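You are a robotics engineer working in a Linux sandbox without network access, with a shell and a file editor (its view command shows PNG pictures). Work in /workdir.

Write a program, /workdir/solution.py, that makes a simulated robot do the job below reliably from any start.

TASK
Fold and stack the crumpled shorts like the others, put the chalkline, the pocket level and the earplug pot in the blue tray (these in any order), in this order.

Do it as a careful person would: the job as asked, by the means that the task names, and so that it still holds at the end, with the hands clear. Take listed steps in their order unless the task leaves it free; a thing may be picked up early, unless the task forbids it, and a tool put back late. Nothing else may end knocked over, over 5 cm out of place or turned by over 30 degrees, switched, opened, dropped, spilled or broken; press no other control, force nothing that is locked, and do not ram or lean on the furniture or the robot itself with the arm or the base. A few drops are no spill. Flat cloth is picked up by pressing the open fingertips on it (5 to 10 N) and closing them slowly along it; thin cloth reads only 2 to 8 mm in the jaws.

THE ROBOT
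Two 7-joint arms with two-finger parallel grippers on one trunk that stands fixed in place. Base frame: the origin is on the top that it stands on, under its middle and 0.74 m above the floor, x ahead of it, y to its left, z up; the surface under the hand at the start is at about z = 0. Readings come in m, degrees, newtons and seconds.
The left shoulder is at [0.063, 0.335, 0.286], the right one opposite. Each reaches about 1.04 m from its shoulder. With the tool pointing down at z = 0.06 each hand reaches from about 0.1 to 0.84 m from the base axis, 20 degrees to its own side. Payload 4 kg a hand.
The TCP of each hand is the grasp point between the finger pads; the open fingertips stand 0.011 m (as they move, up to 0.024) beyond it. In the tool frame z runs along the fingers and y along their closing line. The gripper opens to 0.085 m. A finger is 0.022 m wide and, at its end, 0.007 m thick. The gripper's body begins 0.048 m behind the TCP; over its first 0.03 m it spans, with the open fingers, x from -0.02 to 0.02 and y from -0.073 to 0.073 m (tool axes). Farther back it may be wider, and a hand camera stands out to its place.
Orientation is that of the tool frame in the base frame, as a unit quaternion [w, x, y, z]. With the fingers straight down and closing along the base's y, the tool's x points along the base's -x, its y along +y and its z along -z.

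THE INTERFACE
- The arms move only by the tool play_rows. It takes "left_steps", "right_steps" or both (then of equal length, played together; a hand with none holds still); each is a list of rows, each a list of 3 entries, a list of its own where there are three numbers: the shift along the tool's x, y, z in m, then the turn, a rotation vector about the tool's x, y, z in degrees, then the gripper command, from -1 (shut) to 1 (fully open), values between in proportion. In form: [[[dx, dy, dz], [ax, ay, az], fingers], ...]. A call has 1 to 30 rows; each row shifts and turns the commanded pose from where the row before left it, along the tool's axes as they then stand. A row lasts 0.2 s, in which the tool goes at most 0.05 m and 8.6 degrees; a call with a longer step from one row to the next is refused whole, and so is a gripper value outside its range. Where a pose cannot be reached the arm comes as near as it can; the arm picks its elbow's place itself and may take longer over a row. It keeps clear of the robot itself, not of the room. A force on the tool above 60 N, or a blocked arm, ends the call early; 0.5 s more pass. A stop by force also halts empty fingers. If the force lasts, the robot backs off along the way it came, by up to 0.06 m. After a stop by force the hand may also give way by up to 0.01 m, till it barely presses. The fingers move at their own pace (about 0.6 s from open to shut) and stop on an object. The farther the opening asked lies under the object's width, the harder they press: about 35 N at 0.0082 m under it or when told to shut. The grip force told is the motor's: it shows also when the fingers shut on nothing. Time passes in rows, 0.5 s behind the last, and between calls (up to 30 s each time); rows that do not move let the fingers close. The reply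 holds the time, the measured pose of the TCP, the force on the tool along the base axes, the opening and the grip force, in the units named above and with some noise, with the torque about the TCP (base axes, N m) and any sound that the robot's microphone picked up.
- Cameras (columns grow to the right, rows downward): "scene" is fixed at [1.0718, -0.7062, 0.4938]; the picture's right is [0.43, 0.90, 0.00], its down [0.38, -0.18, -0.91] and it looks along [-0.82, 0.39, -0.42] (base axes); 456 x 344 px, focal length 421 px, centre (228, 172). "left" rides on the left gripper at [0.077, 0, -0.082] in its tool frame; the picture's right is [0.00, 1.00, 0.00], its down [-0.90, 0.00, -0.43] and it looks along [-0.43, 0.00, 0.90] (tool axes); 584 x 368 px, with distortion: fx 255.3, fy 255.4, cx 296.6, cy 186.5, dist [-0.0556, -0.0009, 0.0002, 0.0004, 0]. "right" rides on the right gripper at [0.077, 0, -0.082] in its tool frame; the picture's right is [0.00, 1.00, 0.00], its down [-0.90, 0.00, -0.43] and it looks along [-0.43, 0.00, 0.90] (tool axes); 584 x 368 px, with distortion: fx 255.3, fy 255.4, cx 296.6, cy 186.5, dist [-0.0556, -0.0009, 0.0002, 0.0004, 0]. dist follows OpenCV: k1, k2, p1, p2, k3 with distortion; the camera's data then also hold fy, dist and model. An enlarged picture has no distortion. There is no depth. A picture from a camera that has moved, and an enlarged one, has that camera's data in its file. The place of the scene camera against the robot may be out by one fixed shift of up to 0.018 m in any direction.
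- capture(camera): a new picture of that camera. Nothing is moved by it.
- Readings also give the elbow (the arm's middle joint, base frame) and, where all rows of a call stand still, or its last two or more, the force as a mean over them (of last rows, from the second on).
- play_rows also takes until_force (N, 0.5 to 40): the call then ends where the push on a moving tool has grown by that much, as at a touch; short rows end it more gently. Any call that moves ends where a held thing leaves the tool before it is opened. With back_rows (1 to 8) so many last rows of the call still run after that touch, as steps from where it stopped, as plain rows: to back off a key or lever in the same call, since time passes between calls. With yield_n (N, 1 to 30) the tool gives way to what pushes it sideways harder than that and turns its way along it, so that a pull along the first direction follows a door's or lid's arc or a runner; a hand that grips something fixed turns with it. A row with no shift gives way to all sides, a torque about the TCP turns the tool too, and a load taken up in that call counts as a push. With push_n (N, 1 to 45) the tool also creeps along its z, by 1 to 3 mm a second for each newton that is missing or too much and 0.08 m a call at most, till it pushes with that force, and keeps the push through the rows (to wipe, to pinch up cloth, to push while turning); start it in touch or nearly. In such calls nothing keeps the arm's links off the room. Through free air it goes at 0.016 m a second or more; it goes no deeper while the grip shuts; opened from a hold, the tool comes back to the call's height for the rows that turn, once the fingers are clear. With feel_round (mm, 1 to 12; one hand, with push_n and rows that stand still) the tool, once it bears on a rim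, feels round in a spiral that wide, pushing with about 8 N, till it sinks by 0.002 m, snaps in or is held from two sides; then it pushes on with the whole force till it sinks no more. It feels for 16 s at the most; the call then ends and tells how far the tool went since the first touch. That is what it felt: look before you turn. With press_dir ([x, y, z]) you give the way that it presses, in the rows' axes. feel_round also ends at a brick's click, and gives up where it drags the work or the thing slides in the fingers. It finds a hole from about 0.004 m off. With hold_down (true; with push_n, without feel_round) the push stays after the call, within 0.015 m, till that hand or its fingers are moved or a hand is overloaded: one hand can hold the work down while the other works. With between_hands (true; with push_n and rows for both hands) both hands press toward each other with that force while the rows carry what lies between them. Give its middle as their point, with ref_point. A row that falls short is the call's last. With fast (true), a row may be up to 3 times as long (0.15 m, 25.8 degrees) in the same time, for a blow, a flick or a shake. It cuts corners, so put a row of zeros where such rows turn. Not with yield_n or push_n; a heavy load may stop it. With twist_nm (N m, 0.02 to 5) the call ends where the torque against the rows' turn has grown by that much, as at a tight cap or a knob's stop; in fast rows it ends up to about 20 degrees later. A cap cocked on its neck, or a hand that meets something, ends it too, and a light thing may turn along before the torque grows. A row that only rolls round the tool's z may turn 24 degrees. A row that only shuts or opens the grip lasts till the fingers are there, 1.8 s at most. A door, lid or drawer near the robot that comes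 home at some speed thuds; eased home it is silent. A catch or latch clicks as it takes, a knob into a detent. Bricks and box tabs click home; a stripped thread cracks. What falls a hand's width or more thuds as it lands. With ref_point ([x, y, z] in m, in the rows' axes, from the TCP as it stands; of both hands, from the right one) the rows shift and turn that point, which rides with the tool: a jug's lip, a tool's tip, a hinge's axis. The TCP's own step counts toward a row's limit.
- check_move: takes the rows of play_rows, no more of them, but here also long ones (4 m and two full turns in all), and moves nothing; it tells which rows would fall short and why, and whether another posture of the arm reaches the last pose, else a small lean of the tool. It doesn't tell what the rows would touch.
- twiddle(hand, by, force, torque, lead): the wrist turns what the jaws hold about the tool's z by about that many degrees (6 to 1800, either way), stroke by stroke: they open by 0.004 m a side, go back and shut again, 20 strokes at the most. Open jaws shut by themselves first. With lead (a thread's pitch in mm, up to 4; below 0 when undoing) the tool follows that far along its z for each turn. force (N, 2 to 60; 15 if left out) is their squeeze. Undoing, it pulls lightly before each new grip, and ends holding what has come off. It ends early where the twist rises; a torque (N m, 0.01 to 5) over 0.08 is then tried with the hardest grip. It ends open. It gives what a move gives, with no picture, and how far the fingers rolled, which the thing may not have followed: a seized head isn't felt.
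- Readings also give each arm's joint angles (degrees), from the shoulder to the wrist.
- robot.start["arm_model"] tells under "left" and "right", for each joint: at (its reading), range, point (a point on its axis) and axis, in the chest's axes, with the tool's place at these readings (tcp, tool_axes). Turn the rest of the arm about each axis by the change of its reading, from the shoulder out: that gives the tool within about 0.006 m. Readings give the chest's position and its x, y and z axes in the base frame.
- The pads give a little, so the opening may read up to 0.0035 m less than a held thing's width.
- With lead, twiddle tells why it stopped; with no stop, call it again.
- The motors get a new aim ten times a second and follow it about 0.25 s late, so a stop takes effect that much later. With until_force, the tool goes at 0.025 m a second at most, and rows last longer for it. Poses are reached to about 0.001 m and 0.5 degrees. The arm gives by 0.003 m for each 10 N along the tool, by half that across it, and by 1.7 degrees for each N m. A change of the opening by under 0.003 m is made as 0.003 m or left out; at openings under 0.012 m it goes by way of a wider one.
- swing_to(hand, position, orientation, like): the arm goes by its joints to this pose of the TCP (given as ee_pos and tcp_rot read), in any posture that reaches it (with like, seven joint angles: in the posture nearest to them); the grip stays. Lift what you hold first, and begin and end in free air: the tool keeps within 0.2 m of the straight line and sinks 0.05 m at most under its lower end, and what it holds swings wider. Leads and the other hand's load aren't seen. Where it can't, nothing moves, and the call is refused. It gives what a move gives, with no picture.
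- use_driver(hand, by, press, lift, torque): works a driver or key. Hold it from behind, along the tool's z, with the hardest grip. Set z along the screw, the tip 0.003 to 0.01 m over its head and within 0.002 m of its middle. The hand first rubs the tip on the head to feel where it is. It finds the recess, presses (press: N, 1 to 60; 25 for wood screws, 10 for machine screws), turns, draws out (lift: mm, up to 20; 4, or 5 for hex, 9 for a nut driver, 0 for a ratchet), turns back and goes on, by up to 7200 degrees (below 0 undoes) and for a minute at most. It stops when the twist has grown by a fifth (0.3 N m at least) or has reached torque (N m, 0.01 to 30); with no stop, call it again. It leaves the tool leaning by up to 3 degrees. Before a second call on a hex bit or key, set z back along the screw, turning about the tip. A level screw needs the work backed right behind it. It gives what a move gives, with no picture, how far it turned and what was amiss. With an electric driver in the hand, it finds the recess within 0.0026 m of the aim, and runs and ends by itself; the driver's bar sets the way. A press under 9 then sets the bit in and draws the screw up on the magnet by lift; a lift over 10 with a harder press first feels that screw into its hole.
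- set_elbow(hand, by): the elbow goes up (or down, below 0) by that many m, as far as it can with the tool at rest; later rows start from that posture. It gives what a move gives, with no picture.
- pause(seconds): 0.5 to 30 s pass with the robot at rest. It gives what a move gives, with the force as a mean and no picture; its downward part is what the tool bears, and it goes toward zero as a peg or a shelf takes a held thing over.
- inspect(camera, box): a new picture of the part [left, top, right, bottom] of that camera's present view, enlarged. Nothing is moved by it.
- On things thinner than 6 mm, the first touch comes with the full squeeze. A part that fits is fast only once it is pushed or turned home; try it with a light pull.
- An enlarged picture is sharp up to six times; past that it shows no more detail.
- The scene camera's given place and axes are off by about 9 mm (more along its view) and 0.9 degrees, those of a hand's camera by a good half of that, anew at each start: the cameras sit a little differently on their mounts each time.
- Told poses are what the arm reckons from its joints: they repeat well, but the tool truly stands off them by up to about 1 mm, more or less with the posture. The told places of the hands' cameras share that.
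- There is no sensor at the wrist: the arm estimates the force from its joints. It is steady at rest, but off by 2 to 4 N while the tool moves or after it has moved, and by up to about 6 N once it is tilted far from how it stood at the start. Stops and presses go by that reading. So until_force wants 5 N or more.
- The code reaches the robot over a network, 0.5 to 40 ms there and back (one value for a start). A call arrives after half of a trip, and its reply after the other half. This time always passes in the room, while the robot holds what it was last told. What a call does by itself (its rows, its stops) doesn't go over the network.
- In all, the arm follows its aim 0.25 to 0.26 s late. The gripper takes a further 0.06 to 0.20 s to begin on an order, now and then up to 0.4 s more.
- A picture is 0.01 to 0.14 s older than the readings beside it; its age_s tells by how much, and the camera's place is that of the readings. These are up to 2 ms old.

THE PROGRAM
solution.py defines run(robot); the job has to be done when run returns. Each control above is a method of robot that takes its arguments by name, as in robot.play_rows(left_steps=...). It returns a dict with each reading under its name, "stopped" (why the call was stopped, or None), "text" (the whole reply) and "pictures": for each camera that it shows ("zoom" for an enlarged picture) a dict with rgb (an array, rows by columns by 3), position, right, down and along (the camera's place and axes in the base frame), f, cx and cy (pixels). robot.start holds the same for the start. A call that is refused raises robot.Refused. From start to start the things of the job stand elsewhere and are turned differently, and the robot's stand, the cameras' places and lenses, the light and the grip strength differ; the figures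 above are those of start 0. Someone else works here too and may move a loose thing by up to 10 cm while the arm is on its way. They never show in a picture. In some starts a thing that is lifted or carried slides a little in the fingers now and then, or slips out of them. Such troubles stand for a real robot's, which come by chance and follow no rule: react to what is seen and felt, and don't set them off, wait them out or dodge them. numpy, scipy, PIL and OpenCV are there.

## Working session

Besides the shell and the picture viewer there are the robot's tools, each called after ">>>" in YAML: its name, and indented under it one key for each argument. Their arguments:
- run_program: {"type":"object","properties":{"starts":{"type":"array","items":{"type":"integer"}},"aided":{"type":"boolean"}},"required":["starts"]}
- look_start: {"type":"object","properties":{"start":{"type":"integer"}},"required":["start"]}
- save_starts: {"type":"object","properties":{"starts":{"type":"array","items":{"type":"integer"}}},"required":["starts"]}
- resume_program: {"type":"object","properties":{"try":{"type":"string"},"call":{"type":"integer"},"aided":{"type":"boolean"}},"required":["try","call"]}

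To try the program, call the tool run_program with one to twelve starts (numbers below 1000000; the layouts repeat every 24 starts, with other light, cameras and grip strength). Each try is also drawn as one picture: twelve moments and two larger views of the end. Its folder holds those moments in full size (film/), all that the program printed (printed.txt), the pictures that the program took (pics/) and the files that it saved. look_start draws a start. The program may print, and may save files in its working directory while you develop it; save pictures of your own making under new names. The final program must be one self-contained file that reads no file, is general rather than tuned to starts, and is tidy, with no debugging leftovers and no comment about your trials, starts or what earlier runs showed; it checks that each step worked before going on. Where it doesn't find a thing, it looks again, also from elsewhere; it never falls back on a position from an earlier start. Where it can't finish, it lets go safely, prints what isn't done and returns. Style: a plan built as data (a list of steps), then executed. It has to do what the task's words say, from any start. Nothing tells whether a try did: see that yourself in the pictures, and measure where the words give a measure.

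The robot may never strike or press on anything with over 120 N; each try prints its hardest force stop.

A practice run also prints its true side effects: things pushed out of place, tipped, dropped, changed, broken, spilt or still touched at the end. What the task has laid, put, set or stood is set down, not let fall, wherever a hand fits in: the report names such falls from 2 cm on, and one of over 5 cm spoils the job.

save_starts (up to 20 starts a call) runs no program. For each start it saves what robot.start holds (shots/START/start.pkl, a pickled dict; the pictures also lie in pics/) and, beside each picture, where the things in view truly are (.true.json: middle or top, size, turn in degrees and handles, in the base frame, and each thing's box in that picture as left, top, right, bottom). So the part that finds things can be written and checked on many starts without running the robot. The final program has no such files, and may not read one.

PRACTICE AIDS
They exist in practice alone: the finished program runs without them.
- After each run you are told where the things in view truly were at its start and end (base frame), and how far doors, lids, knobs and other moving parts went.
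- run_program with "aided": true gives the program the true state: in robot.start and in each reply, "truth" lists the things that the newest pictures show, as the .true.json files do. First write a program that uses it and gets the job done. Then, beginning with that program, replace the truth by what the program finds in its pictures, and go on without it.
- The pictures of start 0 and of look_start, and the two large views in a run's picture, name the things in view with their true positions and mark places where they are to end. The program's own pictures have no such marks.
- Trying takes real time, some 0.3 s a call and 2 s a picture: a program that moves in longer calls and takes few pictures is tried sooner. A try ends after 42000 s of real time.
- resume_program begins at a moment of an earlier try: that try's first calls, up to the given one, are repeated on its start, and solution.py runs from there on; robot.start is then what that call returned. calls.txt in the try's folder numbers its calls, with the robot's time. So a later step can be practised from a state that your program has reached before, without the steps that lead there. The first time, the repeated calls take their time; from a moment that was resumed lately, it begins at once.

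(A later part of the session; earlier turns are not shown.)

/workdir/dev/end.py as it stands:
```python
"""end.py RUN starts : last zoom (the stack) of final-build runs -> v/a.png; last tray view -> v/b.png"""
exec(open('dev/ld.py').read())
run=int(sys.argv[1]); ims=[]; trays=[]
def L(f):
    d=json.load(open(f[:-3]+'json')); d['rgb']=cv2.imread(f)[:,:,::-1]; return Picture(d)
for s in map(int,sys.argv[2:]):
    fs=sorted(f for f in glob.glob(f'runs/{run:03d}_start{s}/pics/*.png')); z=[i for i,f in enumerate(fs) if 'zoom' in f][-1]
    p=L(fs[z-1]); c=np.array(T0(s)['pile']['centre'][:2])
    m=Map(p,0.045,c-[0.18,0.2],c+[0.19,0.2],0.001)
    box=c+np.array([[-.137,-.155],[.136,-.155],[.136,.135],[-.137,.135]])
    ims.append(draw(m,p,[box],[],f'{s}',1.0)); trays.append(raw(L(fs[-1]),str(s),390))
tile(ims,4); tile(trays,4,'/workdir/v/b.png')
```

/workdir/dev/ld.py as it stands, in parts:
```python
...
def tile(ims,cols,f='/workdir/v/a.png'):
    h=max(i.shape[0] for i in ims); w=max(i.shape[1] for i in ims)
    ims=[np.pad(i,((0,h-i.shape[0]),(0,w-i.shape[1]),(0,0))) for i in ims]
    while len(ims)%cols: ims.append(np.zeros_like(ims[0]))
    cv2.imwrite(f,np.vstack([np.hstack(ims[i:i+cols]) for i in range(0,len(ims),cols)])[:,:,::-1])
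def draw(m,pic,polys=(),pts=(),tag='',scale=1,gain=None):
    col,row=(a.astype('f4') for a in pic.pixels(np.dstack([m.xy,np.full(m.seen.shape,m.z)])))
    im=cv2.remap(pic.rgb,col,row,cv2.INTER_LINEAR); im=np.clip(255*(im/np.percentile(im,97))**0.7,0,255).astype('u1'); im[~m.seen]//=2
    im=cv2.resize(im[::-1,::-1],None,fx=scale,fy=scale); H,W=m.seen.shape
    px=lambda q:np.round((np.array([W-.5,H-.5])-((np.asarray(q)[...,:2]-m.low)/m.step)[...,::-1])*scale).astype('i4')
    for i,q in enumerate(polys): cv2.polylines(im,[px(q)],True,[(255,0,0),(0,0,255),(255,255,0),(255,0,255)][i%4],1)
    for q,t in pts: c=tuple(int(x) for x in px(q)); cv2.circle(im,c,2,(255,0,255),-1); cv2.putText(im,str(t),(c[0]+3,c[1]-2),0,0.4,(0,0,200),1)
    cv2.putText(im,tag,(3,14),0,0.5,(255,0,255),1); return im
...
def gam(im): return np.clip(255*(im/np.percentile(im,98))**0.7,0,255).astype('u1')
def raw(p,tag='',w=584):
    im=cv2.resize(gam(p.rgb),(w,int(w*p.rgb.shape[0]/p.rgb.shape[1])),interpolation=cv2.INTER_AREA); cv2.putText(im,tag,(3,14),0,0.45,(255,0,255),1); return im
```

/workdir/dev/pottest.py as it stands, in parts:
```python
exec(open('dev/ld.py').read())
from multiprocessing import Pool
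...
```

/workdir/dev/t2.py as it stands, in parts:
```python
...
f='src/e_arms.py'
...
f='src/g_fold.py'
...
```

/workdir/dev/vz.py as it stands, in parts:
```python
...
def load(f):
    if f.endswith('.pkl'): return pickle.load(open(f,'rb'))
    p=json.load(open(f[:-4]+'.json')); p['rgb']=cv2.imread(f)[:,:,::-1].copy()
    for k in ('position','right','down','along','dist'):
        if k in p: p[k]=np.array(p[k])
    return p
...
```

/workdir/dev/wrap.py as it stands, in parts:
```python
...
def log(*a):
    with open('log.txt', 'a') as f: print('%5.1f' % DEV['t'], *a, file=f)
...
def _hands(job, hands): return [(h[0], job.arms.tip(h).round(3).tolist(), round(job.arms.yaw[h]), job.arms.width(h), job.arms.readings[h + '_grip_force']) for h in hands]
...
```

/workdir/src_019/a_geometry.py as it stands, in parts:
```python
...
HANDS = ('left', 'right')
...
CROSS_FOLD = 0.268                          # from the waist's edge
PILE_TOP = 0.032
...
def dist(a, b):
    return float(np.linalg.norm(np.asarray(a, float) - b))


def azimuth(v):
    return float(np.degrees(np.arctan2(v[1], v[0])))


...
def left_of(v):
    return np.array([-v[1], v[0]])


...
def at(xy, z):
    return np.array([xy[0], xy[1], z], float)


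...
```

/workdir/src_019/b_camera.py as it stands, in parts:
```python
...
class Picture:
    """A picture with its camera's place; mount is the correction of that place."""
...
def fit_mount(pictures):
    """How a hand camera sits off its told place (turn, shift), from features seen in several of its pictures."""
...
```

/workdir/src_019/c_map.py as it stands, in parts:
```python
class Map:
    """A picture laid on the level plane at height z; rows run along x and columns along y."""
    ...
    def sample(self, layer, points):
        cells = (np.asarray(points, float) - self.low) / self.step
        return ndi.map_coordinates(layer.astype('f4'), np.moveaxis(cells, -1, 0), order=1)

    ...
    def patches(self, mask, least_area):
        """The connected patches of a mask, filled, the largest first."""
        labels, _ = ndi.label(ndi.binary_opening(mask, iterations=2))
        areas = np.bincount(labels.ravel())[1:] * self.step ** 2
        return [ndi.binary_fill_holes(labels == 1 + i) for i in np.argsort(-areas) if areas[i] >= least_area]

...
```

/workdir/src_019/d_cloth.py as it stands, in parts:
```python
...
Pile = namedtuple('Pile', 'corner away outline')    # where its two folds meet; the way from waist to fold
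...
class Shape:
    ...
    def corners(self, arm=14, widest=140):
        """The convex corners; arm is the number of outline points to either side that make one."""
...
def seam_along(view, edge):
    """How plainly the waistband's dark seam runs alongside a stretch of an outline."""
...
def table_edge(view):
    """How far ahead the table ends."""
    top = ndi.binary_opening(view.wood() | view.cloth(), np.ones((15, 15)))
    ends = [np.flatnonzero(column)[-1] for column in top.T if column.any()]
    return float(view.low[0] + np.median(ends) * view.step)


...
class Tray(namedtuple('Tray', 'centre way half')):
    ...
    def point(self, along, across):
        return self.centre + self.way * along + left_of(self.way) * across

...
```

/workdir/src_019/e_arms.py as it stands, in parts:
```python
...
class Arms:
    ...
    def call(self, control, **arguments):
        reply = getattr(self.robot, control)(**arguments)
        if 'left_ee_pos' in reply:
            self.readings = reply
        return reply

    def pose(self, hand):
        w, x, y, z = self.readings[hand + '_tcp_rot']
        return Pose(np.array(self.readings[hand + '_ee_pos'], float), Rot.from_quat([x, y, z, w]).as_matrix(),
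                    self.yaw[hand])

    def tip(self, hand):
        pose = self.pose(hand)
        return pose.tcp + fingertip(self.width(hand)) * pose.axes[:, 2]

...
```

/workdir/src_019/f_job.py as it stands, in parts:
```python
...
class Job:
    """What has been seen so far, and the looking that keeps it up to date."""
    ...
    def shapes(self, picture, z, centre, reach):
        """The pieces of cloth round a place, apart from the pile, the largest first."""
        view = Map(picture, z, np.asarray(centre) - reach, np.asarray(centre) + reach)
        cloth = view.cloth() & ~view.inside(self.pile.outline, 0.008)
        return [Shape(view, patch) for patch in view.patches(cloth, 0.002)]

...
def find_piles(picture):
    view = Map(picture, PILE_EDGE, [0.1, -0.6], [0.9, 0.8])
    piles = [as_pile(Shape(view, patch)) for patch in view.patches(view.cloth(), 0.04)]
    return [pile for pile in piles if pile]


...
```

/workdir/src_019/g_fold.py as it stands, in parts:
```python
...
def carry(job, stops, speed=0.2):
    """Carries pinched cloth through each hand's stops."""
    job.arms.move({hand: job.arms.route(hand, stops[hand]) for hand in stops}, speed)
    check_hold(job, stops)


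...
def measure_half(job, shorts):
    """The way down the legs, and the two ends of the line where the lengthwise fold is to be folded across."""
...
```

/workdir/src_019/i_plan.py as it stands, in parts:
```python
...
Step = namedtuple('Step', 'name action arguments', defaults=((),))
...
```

```bash
cd /workdir && python3 dev/end.py 19 61 62 63 64 65 66 67 68 69 70 71 && head -130 runs/019_start60/calls.txt | tail -105 | tr '\n' ';'; ls runs/019_start60/pics/*.png | sed 's/.*\///' | tr '\n' ' '
```

```text
26 71.2 s capture;27 76.5 s swing_to;28 78.3 s swing_to;29 78.4 s capture;30 78.5 s inspect;31 81.1 s swing_to;32 81.1 s capture;33 84.2 s swing_to;34 84.2 s capture;35 92.1 s swing_to;36 92.2 s capture;37 93.5 s play_rows;38 94.5 s play_rows;39 97.0 s play_rows;40 103.5 s play_rows;41 108.3 s play_rows;42 109.8 s play_rows;43 111.3 s play_rows;44 112.7 s play_rows;45 117.8 s swing_to;46 117.8 s capture;47 117.9 s inspect;48 120.4 s swing_to;49 124.7 s swing_to;50 131.9 s swing_to;51 131.9 s capture;52 132.0 s capture;53 133.5 s play_rows;54 134.4 s play_rows;55 137.2 s play_rows;56 141.1 s play_rows;57 142.9 s play_rows;58 148.9 s play_rows;59 151.2 s play_rows;60 152.9 s play_rows;61 154.4 s play_rows;62 159.1 s swing_to;63 162.8 s play_rows;64 165.1 s play_rows;65 166.5 s play_rows;66 168.0 s play_rows;67 169.3 s play_rows;68 172.1 s swing_to;69 172.1 s capture;70 175.2 s swing_to;71 175.3 s capture;72 176.6 s play_rows;73 177.6 s play_rows;74 179.9 s play_rows;75 184.0 s play_rows;76 185.5 s play_rows;77 186.7 s play_rows;78 188.2 s play_rows;79 189.9 s play_rows;80 196.2 s swing_to;81 199.7 s swing_to;82 199.7 s capture;83 203.3 s swing_to;84 207.4 s swing_to;85 207.4 s capture;86 211.6 s swing_to;87 215.9 s swing_to;88 217.2 s play_rows;89 218.2 s play_rows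;90 221.5 s play_rows;91 226.0 s play_rows;92 229.3 s play_rows;93 231.6 s play_rows;94 233.1 s play_rows;95 234.5 s play_rows;96 243.1 s swing_to;97 250.0 s swing_to;98 250.0 s capture;99 250.1 s inspect;100 253.7 s swing_to;101 262.0 s swing_to;102 263.3 s play_rows;103 264.3 s play_rows;104 270.8 s play_rows;105 277.4 s play_rows;106 280.5 s play_rows;107 282.0 s play_rows;108 283.6 s play_rows;109 284.9 s play_rows;110 288.5 s swing_to;111 288.5 s capture;112 292.1 s swing_to;113 297.6 s swing_to;114 297.7 s capture;115 297.8 s inspect;116 300.4 s swing_to;117 300.5 s capture;118 302.0 s play_rows;119 302.9 s play_rows;120 305.5 s play_rows;121 312.8 s play_rows;122 315.7 s play_rows;123 317.2 s play_rows;124 319.5 s play_rows;125 321.6 s play_rows;126 330.6 s swing_to;127 330.6 s capture;128 330.7 s inspect;129 333.9 s swing_to;130 333.9 s capture;000_left.png 000_right.png 000_scene.png 003_left.png 005_left.png 008_left.png 011_left.png 013_left.png 017_right.png 020_right.png 023_right.png 026_right.png 028_right.png 032_left.png 035_left.png 039_right.png 040_zoom.png 042_right.png 045_right.png 048_right.png 061_right.png 062_zoom.png 068_left.png 069_right.png 090_right.png 092_right.png 106_left.png 109_right.png 125_left.png 126_zoom.png 140_left.png 144_right.png 145_zoom.png 147_right.png 159_right.png 160_zoom.png 162_right.png 173_right.png 174_zoom.png 176_right.png 188_right.png 189_zoom.png 191_right.png 202_right.png 203_zoom.png 207_left.png 208_right.png 227_right.png 228_zoom.png 230_right.png 240_right.png 241_zoom.png 243_right.png 254_right.png 255_zoom.png 257_right.png 268_right.png 269_zoom.png 271_right.png 282_right.png 283_zoom.png 285_right.png 295_right.png 296_zoom.png 301_left.png 302_right.png 317_right.png 318_zoom.png 322_left.png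 323_right.png 341_right.png 342_zoom.png 344_right.png 355_right.png 356_zoom.png 358_right.png 369_right.png 370_zoom.png 372_right.png 382_right.png 383_zoom.png 387_left.png 388_right.png 406_right.png 407_zoom.png 409_right.png 419_right.png 420_zoom.png 422_right.png 432_right.png 433_zoom.png 435_right.png 445_right.png 446_zoom.png 448_right.png 458_right.png 459_zoom.png 461_right.png 472_right.png 473_zoom.png 477_left.png 478_right.png 496_right.png 497_zoom.png 499_right.png 509_right.png 510_zoom.png 512_right.png 523_right.png 524_zoom.png 526_right.png 536_right.png 537_zoom.png 539_right.png 550_right.png 551_zoom.png 553_right.png 563_right.png 564_zoom.png 566_right.png 577_right.png 578_zoom.png 580_right.png 581_zoom.png 583_right.png 584_zoom.png 
```

View /workdir/v/a.png

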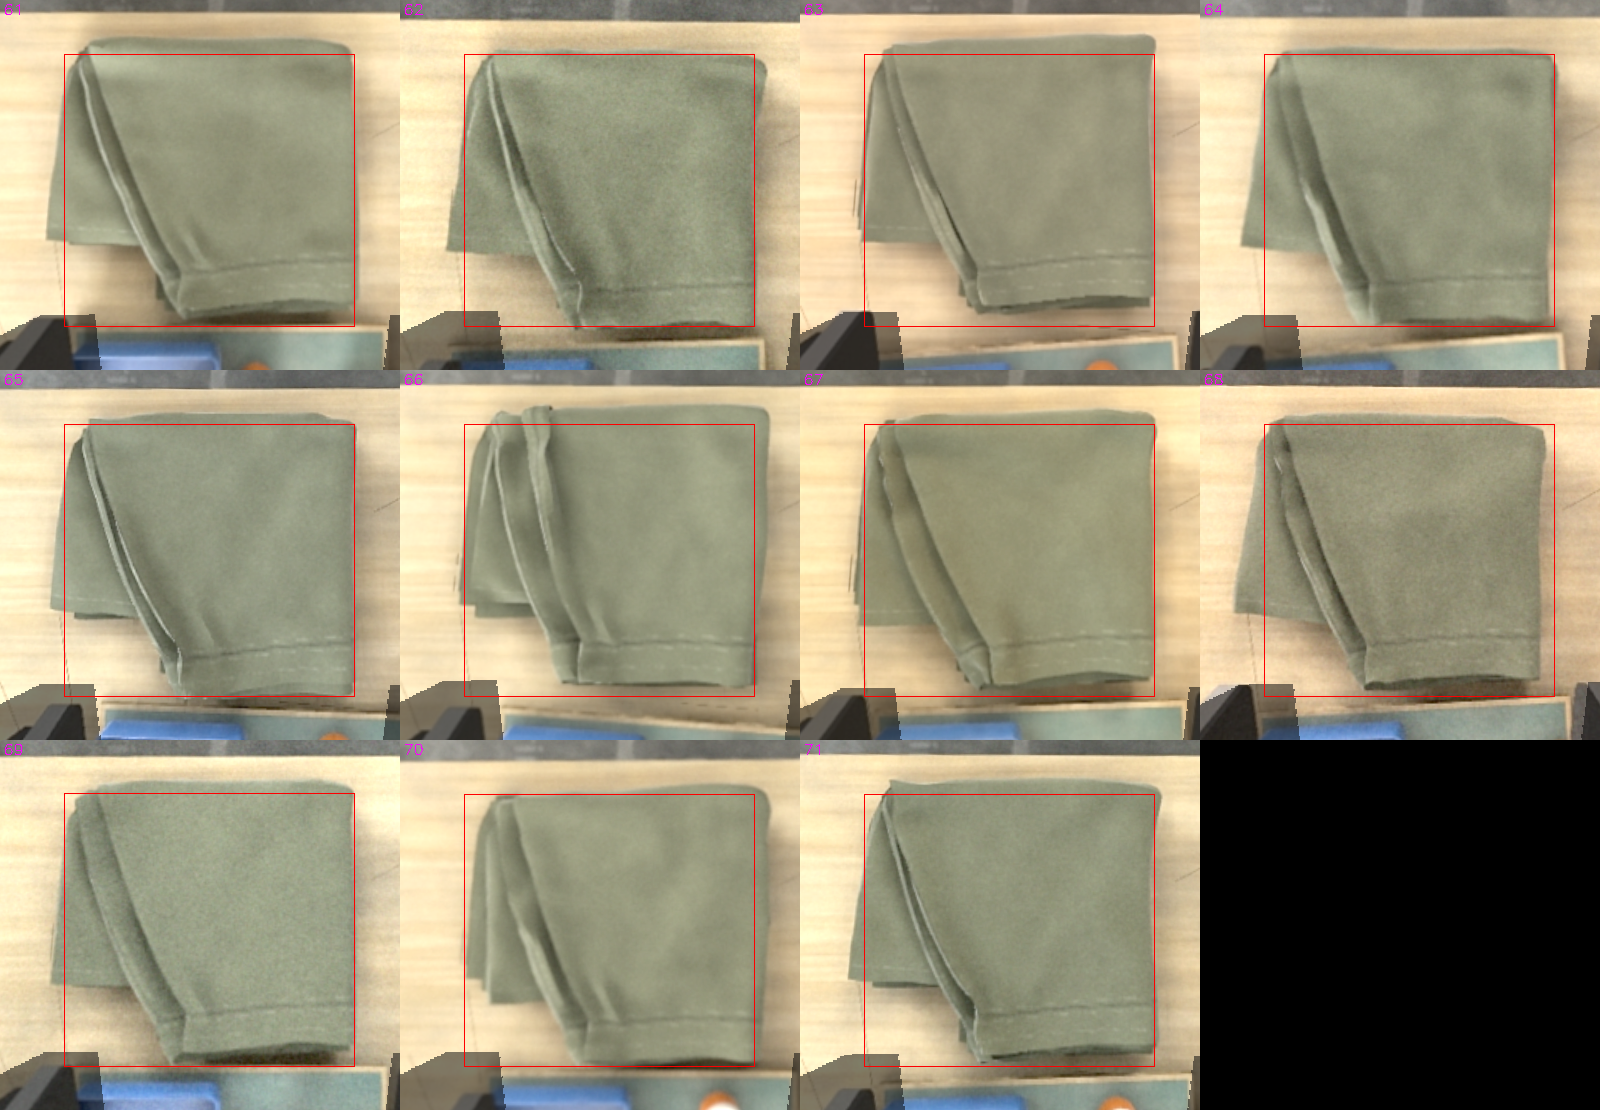

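View /workdir/runs/019_start60/film.png

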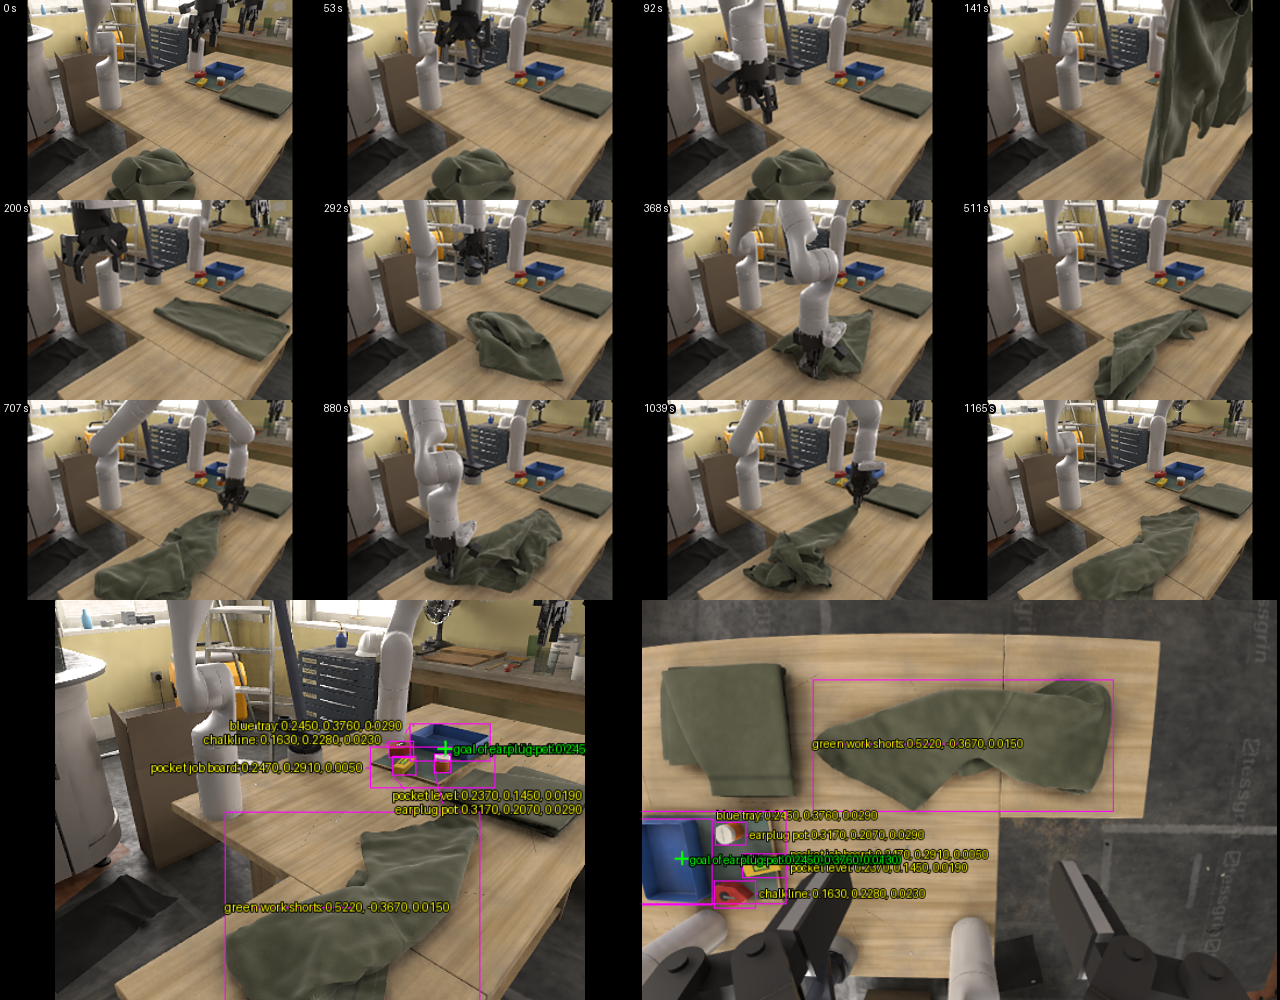

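```bash
cd /workdir && cat > /tmp/p4.py <<'E'
exec(open('dev/ld.py').read())
def L(f,m=np.zeros(6)):
    d=json.load(open(f[:-3]+'json')); d['rgb']=np.ascontiguousarray(cv2.imread(f)[:,:,::-1]); return Picture(d,m)
s=60; D=f'runs/019_start{s}/pics/'
fs=sorted(glob.glob(D+'*.png'))[3:]
mount={h:fit_mount([L(f) for f in fs if h in f][:5]) for h in HANDS}
pile=find_piles(L(D+'106_left.png',mount['left'])); print(pile[0].corner,pile[0].away); pile=pile[0]
picture=L(D+'125_left.png',mount['left']); middle=pile.outline.mean(0)
view = Map(picture, PILE_TOP + 0.01, middle - 0.3, middle + 0.3)
cloth = [patch for patch in view.patches(view.cloth(), 0.03) if view.sample(patch, [middle])[0] > 0.5]
hull = cv2.convexHull((pile.outline * 1000).astype('f4'))
outline = view.outline(cloth[0])
sides = outline[(pile.corner - outline) @ pile.away < CROSS_FOLD - 0.025]
so=np.array([-cv2.pointPolygonTest(hull, point.tolist(), True) for point in sides * 1000]); print(so.max(),sides[so.argmax()])
top=Map(L(D+'126_zoom.png',mount['left']),PILE_TOP+0.025,pile.outline.min(0),pile.outline.max(0),0.001)
fold = pile.corner + np.arange(0.16, 0.02, -0.002)[:, None] * left_of(pile.away)
print([seam_along(top, fold - (CROSS_FOLD + more) * pile.away) for more in (-0.012,0, 0.012,0.024)])
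ims=[draw(view,picture,[pile.outline,outline],[],'',2),raw(L(D+'126_zoom.png'),'zoom',600),raw(L(D+'106_left.png'),'pile',600),raw(L(D+'109_right.png'),'half',600)]
tile(ims,2)
E
python3 /tmp/p4.py
```

```text
[0.668 0.061] [1.    0.011]
60.203793582518514 [ 0.464 -0.005]
[0.13230323791503906, 0.13230323791503906, 0.13230323791503906, 0.14527487754821777]
```

View /workdir/v/a.png

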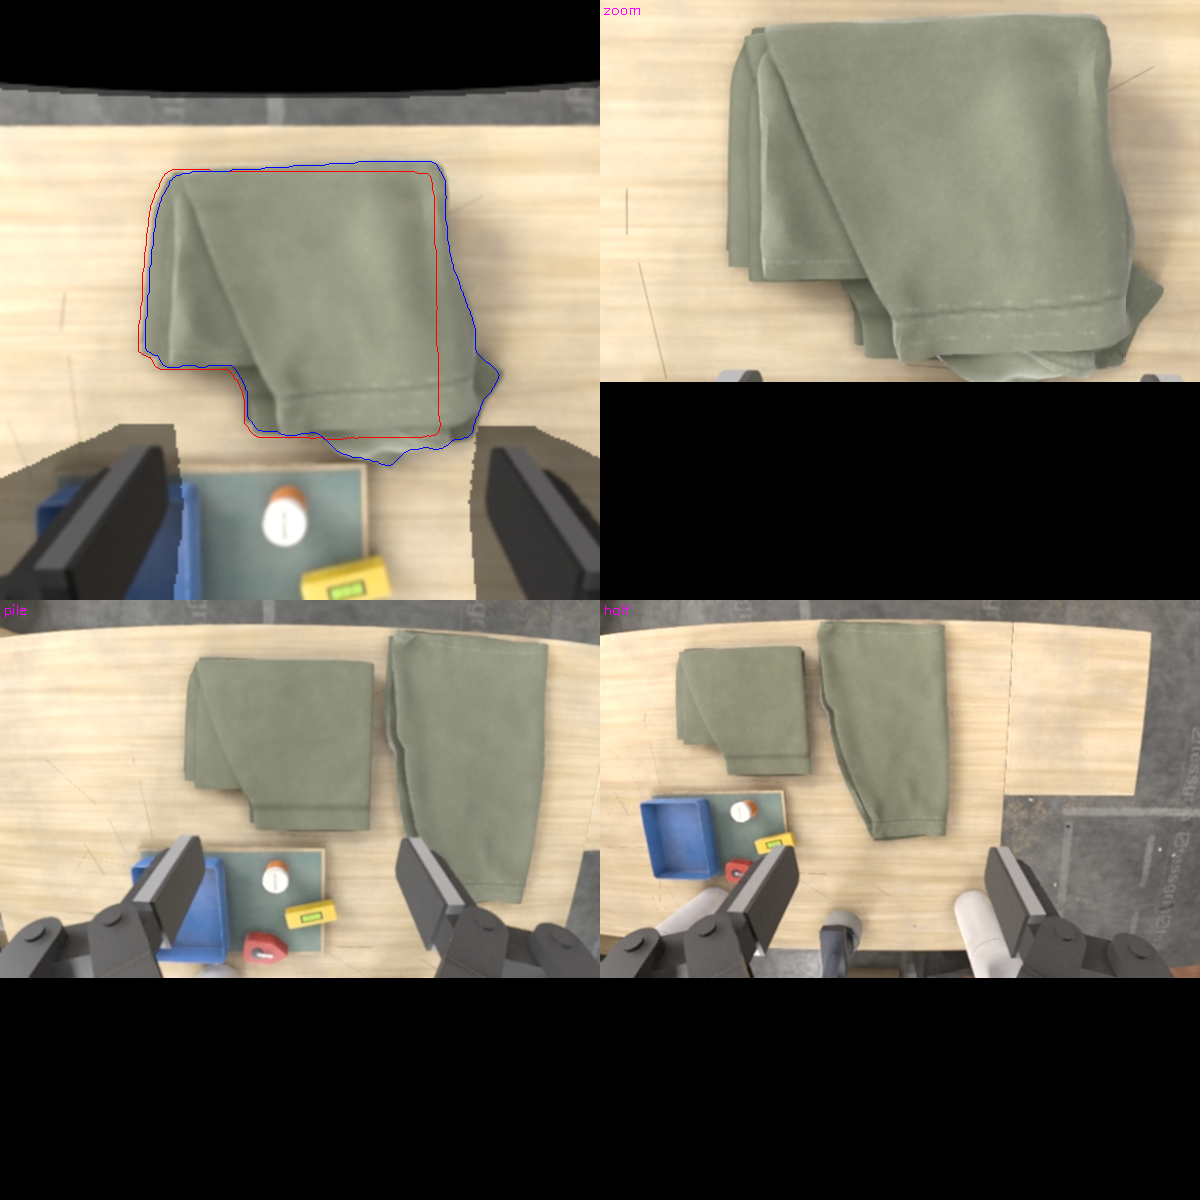

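```bash
cd /workdir && cat dev/build.sh dev/wrap.py dev/c2.py; grep -h -A12 "stack" runs/016_start24/printed.txt | head -60
```

```text
#!/bin/sh
# build.sh [config.py] : dev build with wrapper, or final build without
cd /workdir
if [ -n "$1" ]; then cat src/*.py dev/wrap.py $1 > solution.py; else cat src/*.py > solution.py; fi
python3 -c "import solution" && wc -l solution.py


# ======== development wrapper
import os, re, pickle, time, traceback
np.set_printoptions(precision=3, suppress=True, linewidth=250)
START = int(re.findall(r'start(\d+)', os.getcwd())[-1]) if 'start' in os.getcwd() else 0
DEV = dict(t=0.0, step='', n=0, job=None, pics=[], truth=None)
def log(*a):
    with open('log.txt', 'a') as f: print('%5.1f' % DEV['t'], *a, file=f)
class Proxy:
    def __init__(s, r): s.r = r; s.start = {k: v for k, v in r.start.items() if k != 'truth'}; s.Refused = r.Refused
    def __getattr__(s, name):
        def f(**kw):
            try: q = getattr(s.r, name)(**kw)
            except s.Refused as e: log('REFUSED', name, str(e)[:120], np.round(kw.get('position', []), 2)); raise
            DEV['n'] += 1; DEV['t'] = q.get('time', DEV['t'])
            if q.get('stopped') and 'until_force' not in kw: log('STOP', name, q['stopped'][:90])
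            for k in q:
                if 'out of reach' in k: log(k[:10], str(q[k])[:90], q['left_joint angles' if k[0] == 'l' else 'right_joint angles'])
                elif 'sound' in k or 'hear' in k: log(k, q[k])
            if name in ('capture', 'inspect'):
                cam = kw['camera']; p = dict(q['pictures'][cam if name == 'capture' else 'zoom']); p['rgb'] = cv2.imencode('.png', p['rgb'])[1]
                os.makedirs('p', exist_ok=True); i = len(DEV['pics']); DEV['pics'].append(0)
                who = [x.name for x in traceback.extract_stack() if x.name in WHO]
                tag = '%03d_%s_%s' % (i, cam, '-'.join(who[-2:]))
                pickle.dump((p, q.get('truth'), DEV['job'].arms.mount.get(cam, np.zeros(6)), DEV['n']), open(f'p/{tag}.pkl', 'wb'))
                x = [x for x in q.get('truth') or [] if 'own_corners' in x]
                if x and who and who[-1] in ('see_shorts', 'check_stack', 'carry'): log(tag, '#%d' % DEV['n'], x[0]['own_corners'], x[0]['neck'], x[0]['top_z'])
                if x and who and 'check_stack' in who: log('rect', x[0]['corners'])
            return {k: v for k, v in q.items() if k != 'truth'}
        return f
WHO = {'side_views', 'see_seams', 'open_waist', 'squarest_corner', 'survey', 'see_pile', 'see_shorts', 'see_corner', 'corner_to_hang_by', 'free_waistband', 'spread', 'join_waist_corners', 'join_hems', 'stack', 'check_stack', 'see_tray', 'see_item', 'pick', 'carry', 'hang_out', 'lay_on_pile', 'lay_corner', 'take_off_pile', 'check_tray', 'trail_down'}
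def _wrap(name, after):
    g = globals(); f = g[name]
    def w(*a, **k):
        try: r = f(*a, **k)
        except Trouble as e: log(name, 'raised', e); raise
        after(r, *a, **k); return r
    w.__code__ = w.__code__.replace(co_name=name); g[name] = w
def _hands(job, hands): return [(h[0], job.arms.tip(h).round(3).tolist(), round(job.arms.yaw[h]), job.arms.width(h), job.arms.readings[h + '_grip_force']) for h in hands]
_wrap('take_up', lambda r, job, p, **k: log('took', _hands(job, p), [(q.opening, round(q.yaw)) for q in p.values()]))
_wrap('draw_taut', lambda r, job, m: log('span %.3f' % r))
def _carried(r, job, stops, *a, **k):
    log('carried', _hands(job, stops), [job.arms.readings[h + '_joint angles'][:3] for h in stops])
    if len(stops) == 2: job.arms.call('capture', camera='scene')
_wrap('carry', _carried)
_wrap('hem_corners', lambda r, *a: log('hems', [(c.tip, round(azimuth(c.inward))) for c in r]))
_wrap('measure_half', lambda r, job, s: log('half', round(azimuth(r[0]), 1), r[1], r[2], 'area %.3f' % s.area))
_wrap('pick', lambda r, job, kind, item, plan: log('picked', kind.name, item.centre, plan[:3], plan.goal, round(plan.place_yaw), _hands(job, [plan.hand])))
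_wrap('lower_at', lambda r, job, kind, plan, *a: log('lowered', r, _hands(job, [plan.hand])))
_wrap('stroke_out', lambda r, job, o, i: log('stroked, hem was %.3f' % dist(o.tip, i.tip)))
_wrap('measure_stack', lambda r, job: log('faults %.3f %.3f' % r))
_wrap('see_waist', lambda r, job: log('waist', r[2] and [(c.tip, round(azimuth(c.inward))) for c in r[2]], 'strict' * bool(r[2] and r[0].free_band(r[1]))))
def side_views(job, c, hands=HANDS):
    for h in hands:
        sg = 1 if h == 'left' else -1
        try: job.arms.look(h, np.array(c) + [0, sg * 0.36], 0.17, yaws=(sg * 90,), tilts=(70, 60))
        except Trouble as e: log('no side view', e)
        job.step_aside(h)
def _step(s):
    def act(job, *a):
        DEV['job'] = job; log('==', s.name, '#%d' % DEV['n'])
        try: s.action(job, *a)
        except (Trouble, job.arms.robot.Refused) as e: log('!!', type(e).__name__, e); raise
        if s.action is check_stack and SIDE_VIEWS: side_views(job, job.pile.outline.mean(0))
        if s.action is join_hems and SIDE_VIEWS: side_views(job, job.waist_corner + [0.25, 0.02], ['left'])
        if s.action is survey: log('pile', job.pile.corner, 'edge %.3f lane %.3f' % (job.edge, job.lane), 'shorts', job.shorts_at, {k.name: i.centre for k, i in job.items.items()})
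    return s._replace(action=act)
_run = run
SIDE_VIEWS = False
def run(robot):
    global PLAN, FOLDING
    configure()
    new = {s.name: _step(s) for s in PLAN}
    PLAN = [new[s.name] for s in PLAN]; FOLDING = [new[s.name] for s in FOLDING if s.name in new]
    t0 = time.time()
    try: _run(Proxy(robot))
    except Exception: log(traceback.format_exc())
    log('end, real %d s' % (time.time() - t0))
def configure():
    g = globals(); g['FRESH_STARTS'] = 1; del HANGS[8:]
    once = {}
    def fail_after(name, exc, nth=1):
        f = g[name]
        def w(*a, **k):
            r = f(*a, **k); once[name] = once.get(name, 0) + 1
            if once[name] == nth: log('FORCED after', name); raise exc('forced')
            return r
        g[name] = w
    if START == 1: fail_after('draw_taut', Trouble)          # two hands hold it aloft
    if START == 3: fail_after('hem_corners', Unfolded)        # waist folded, legs apart
    if START == 5: fail_after('measure_half', Unfolded)       # half fold
    if START == 7: fail_after('measure_stack', Unfolded)      # on the pile
    if START == 9: fail_after('carry', Trouble, 6)            # lifted at the cross fold
    if START == 16: HANGS[0] = ('squarest', 60)               # a poor first hang
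```

```bash
cd /workdir
grep -h "took \[('r'.*('l'" runs/01[5-7]_start*/log.txt | cut -c1-220 | head -40
cat > /tmp/p5.py <<'E'
exec(open('dev/ld.py').read())
def L(f,m=np.zeros(6)):
    d=json.load(open(f[:-3]+'json')); d['rgb']=np.ascontiguousarray(cv2.imread(f)[:,:,::-1]); return Picture(d,m)
s=60; D=f'runs/019_start{s}/pics/'
fs=sorted(glob.glob(D+'*.png'))[3:]
mount={h:fit_mount([L(f) for f in fs if h in f][:5]) for h in HANDS}
pile=find_piles(L(D+'106_left.png',mount['left']))[0]
class R: start={}
job=Job(R); job.pile=pile
p=L(D+'109_right.png',mount['right'])
sh=job.shapes(p,0.006,np.array([0.5,-0.1]),0.5)[0]
job.waist_corner=min(sh.corners(),key=lambda c:c.tip@[1,-0.5]).tip
print(job.waist_corner, measure_half(job,sh))
pickle.dump(dict(mount=mount,pile=tuple(pile),waist=job.waist_corner,half=measure_half(job,sh),edge=table_edge(Map(L(D+'032_left.png',mount['left']), 0.0, pile.corner - 0.2, pile.corner + 0.25))),open('dev/s60.pkl','wb'))
E
python3 /tmp/p5.py
```

```text
228.8 took [('r', [0.514, -0.463, 0.005], -91, 0.0101, 26.6), ('l', [0.52, -0.251, 0.006], -91, 0.0063, 20.5)] [(0.05, -91), (0.07, -91)]
216.9 took [('r', [0.506, -0.172, 0.006], -91, 0.0104, 23.1), ('l', [0.511, 0.041, 0.005], -91, 0.0075, 23.7)] [(0.05, -91), (0.07, -91)]
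225.8 took [('r', [0.504, -0.147, 0.006], -92, 0.0068, 18.0), ('l', [0.517, 0.058, 0.006], -92, 0.0104, 27.3)] [(0.05, -92), (0.07, -92)]
229.7 took [('r', [0.509, -0.35, 0.007], -90, 0.0043, 39.7), ('l', [0.514, -0.138, 0.005], -90, 0.008, 33.2)] [(0.05, -90), (0.07, -90)]
218.8 took [('r', [0.502, -0.15, 0.008], -89, 0.0116, 33.4), ('l', [0.499, 0.061, 0.005], -89, 0.0065, 22.1)] [(0.05, -89), (0.07, -89)]
226.5 took [('r', [0.52, -0.157, 0.005], -92, 0.0067, 18.1), ('l', [0.533, 0.054, 0.008], -92, 0.0067, 37.4)] [(0.05, -92), (0.07, -92)]
220.6 took [('r', [0.529, -0.104, 0.006], -86, 0.0076, 15.4), ('l', [0.518, 0.11, 0.004], -86, 0.0076, 26.3)] [(0.05, -86), (0.07, -86)]
514.3 took [('r', [0.51, -0.108, 0.005], -86, 0.0124, 30.0), ('l', [0.499, 0.104, 0.006], -86, 0.0076, 30.1)] [(0.05, -86), (0.07, -86)]
231.3 took [('r', [0.535, -0.356, 0.007], -88, 0.009, 19.6), ('l', [0.524, -0.145, 0.007], -88, 0.0099, 22.6)] [(0.05, -88), (0.07, -88)]
[ 0.247 -0.082] (array([1.   , 0.001]), array([ 0.512, -0.247]), array([0.519, 0.012]))
```

```bash
cd /workdir && cat > dev/c3.py <<'E'
def configure():
    g = globals(); S = pickle.load(open('/workdir/dev/s60.pkl', 'rb'))
    def views(job):
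        for c in ('scene', 'left', 'right'): job.arms.call('capture', camera=c)
    def stack(job):
        arms = job.arms
        arms.mount = S['mount']; job.pile = Pile(*S['pile']); job.edge = S['edge']
        arms.opening = dict.fromkeys(HANDS, 0.0)
        for h in HANDS: arms.yaw[h] = azimuth(arms.pose(h).axes[:, 0])
        log('held', _hands(job, HANDS)); views(job)
        way, closed_end, open_end = S['half']
        lay, margin = azimuth(way), (arms.tip('right')[:2] - closed_end) @ left_of(way)
        pile = job.pile
        offsets = {'right': margin, 'left': margin + dist(arms.tip('left'), arms.tip('right'))}
        path = [(0.28, 0.31), (0.275, 0.245), (0.23, 0.175), (0.05, 0.03), (0.015, 0.016)]
        stops = {}
        for hand in HANDS:
            end = pile.corner + left_of(pile.away) * offsets[hand] - pile.away * 0.008 * (hand == 'left')
            yaw = arms.yaw[hand] + azimuth(pile.away) - lay
            stops[hand] = [(arms.tip(hand) + [0, 0, z], arms.yaw[hand]) for z in (0.06, 0.15, 0.3)]
            stops[hand] += [(at(end - pile.away * short, PILE_TOP + z), yaw) for short, z in path]
        for i in range(4):
            carry(job, {hand: stops[hand][i:i + 1] for hand in HANDS}); views(job)
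    g['PLAN'] = [Step('stack', stack)]; g['FOLDING'] = []; g['TRIES'] = 1; g['let_go'] = lambda job: None
E
dev/build.sh dev/c3.py
```

```text
1452 solution.py
```

>>> resume_program:
  try: "019_start60"
  call: 90
  aided: true

```text
start 60: the program ran to its end; ended at 229 s after 23 calls; force stops 0; side effects: work shorts is still touched; picture: runs/020_start60/film.png
truly, at the start (base frame, m): green work shorts middle [0.519, -0.532, 0.033], its own corners (two of the hem, then the upper outer ends) [[0.569, -0.547, 0.001], [0.577, -0.429, 0.001], [0.471, -0.403, 0.003], [0.428, -0.548, 0.003]], the middle of its top edge [0.511, -0.453, 0.001], 18% lying open; chalkline middle [0.163, 0.228, 0.023], turned -96.0 degrees; pocket level middle [0.237, 0.145, 0.019], turned 103.0 degrees; earplug pot middle [0.317, 0.207, 0.029], turned 1.0 degrees; folded green shorts middle [0.531, 0.21, 0.024], turned 91.0 degrees; folded green shorts middle [0.55, 0.225, 0.008], turned 89.0 degrees; pocket job board middle [0.247, 0.291, 0.005], turned 1.0 degrees; blue tray middle [0.245, 0.376, 0.029], turned 1.0 degrees
truly, at the end (base frame, m): green work shorts middle [0.384, 0.13, 0.212], its own corners (two of the hem, then the upper outer ends) [[0.428, 0.114, 0.037], [0.39, 0.317, 0.166], [0.348, 0.214, 0.106], [0.395, 0.039, 0.055]], the middle of its top edge [0.308, 0.069, 0.122], 13% lying open; chalkline middle [0.163, 0.228, 0.023], turned -96.0 degrees; blue tray top [0.245, 0.376, 0.013], turned 1.0 degrees; pocket level middle [0.237, 0.145, 0.019], turned 103.0 degrees; earplug pot middle [0.317, 0.207, 0.029], turned 1.0 degrees; blue tray middle [0.245, 0.376, 0.029], turned 1.0 degrees; pocket job board middle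 [0.247, 0.291, 0.005], turned 1.0 degrees; folded green shorts middle [0.531, 0.21, 0.024], turned 91.0 degrees; folded green shorts middle [0.55, 0.225, 0.008], turned 89.0 degrees
```

```bash
cd /workdir; cut -c1-250 runs/020_start60/log.txt; python3 - <<'E'
exec(open('dev/ld.py').read())
fs=sorted(glob.glob('runs/020_start60/p/*.pkl')); ims=[]
for f in fs:
    if 'carry' in f: continue
    p,t,m,n=pickle.load(open(f,'rb')); p['rgb']=cv2.imdecode(p['rgb'],1)
    im=cv2.resize(gam(p['rgb']),(460,300)); cv2.putText(im,os.path.basename(f),(3,14),0,0.45,(255,0,255),1); ims.append(im)
tile(ims,3)
E
```

```text
  0.0 == stack #0
  0.0 held [('l', [0.519, -0.018, 0.006], -90, 0.0113, 27.6), ('r', [0.517, -0.227, 0.006], -90, 0.0064, 23.9)]
222.6 carried [('l', [0.518, -0.015, 0.061], -90, 0.0108, 25.7), ('r', [0.516, -0.227, 0.063], -90, 0.006, 22.8)] [[40.2, 48.0, 6.6], [12.6, 36.5, -0.1]]
222.6 003_scene_stack-carry #5 [[0.676, 0.031, 0.005], [0.674, 0.024, 0.02], [0.298, -0.082, 0.017], [0.297, -0.087, 0.01]] [0.304, -0.245, 0.014] 0.088
224.1 carried [('l', [0.519, -0.017, 0.156], -90, 0.0108, 25.7), ('r', [0.518, -0.226, 0.157], -90, 0.006, 22.8)] [[40.0, 41.8, 6.1], [13.1, 28.6, 0.6]]
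224.1 007_scene_stack-carry #10 [[0.587, 0.033, 0.004], [0.594, 0.025, 0.016], [0.379, -0.081, 0.015], [0.378, -0.086, 0.01]] [0.375, -0.244, 0.01] 0.181
225.7 carried [('l', [0.518, -0.018, 0.305], -90, 0.0108, 25.2), ('r', [0.517, -0.227, 0.305], -90, 0.006, 23.1)] [[40.1, 38.5, 7.6], [13.7, 21.9, 1.6]]
225.7 011_scene_stack-carry #15 [[0.567, -0.174, 0.005], [0.522, 0.012, 0.128], [0.471, -0.088, 0.069], [0.53, -0.266, 0.02]] [0.433, -0.234, 0.083] 0.33
229.0 carried [('l', [0.377, 0.287, 0.342], -89, 0.0108, 25.6), ('r', [0.389, 0.078, 0.346], -89, 0.006, 22.9)] [[20.1, 0.7, 12.8], [47.9, 30.0, -5.9]]
229.0 015_scene_stack-carry #20 [[0.428, 0.114, 0.037], [0.387, 0.316, 0.165], [0.347, 0.214, 0.106], [0.397, 0.039, 0.055]] [0.309, 0.069, 0.122] 0.368
229.0 end, real 177 s
```

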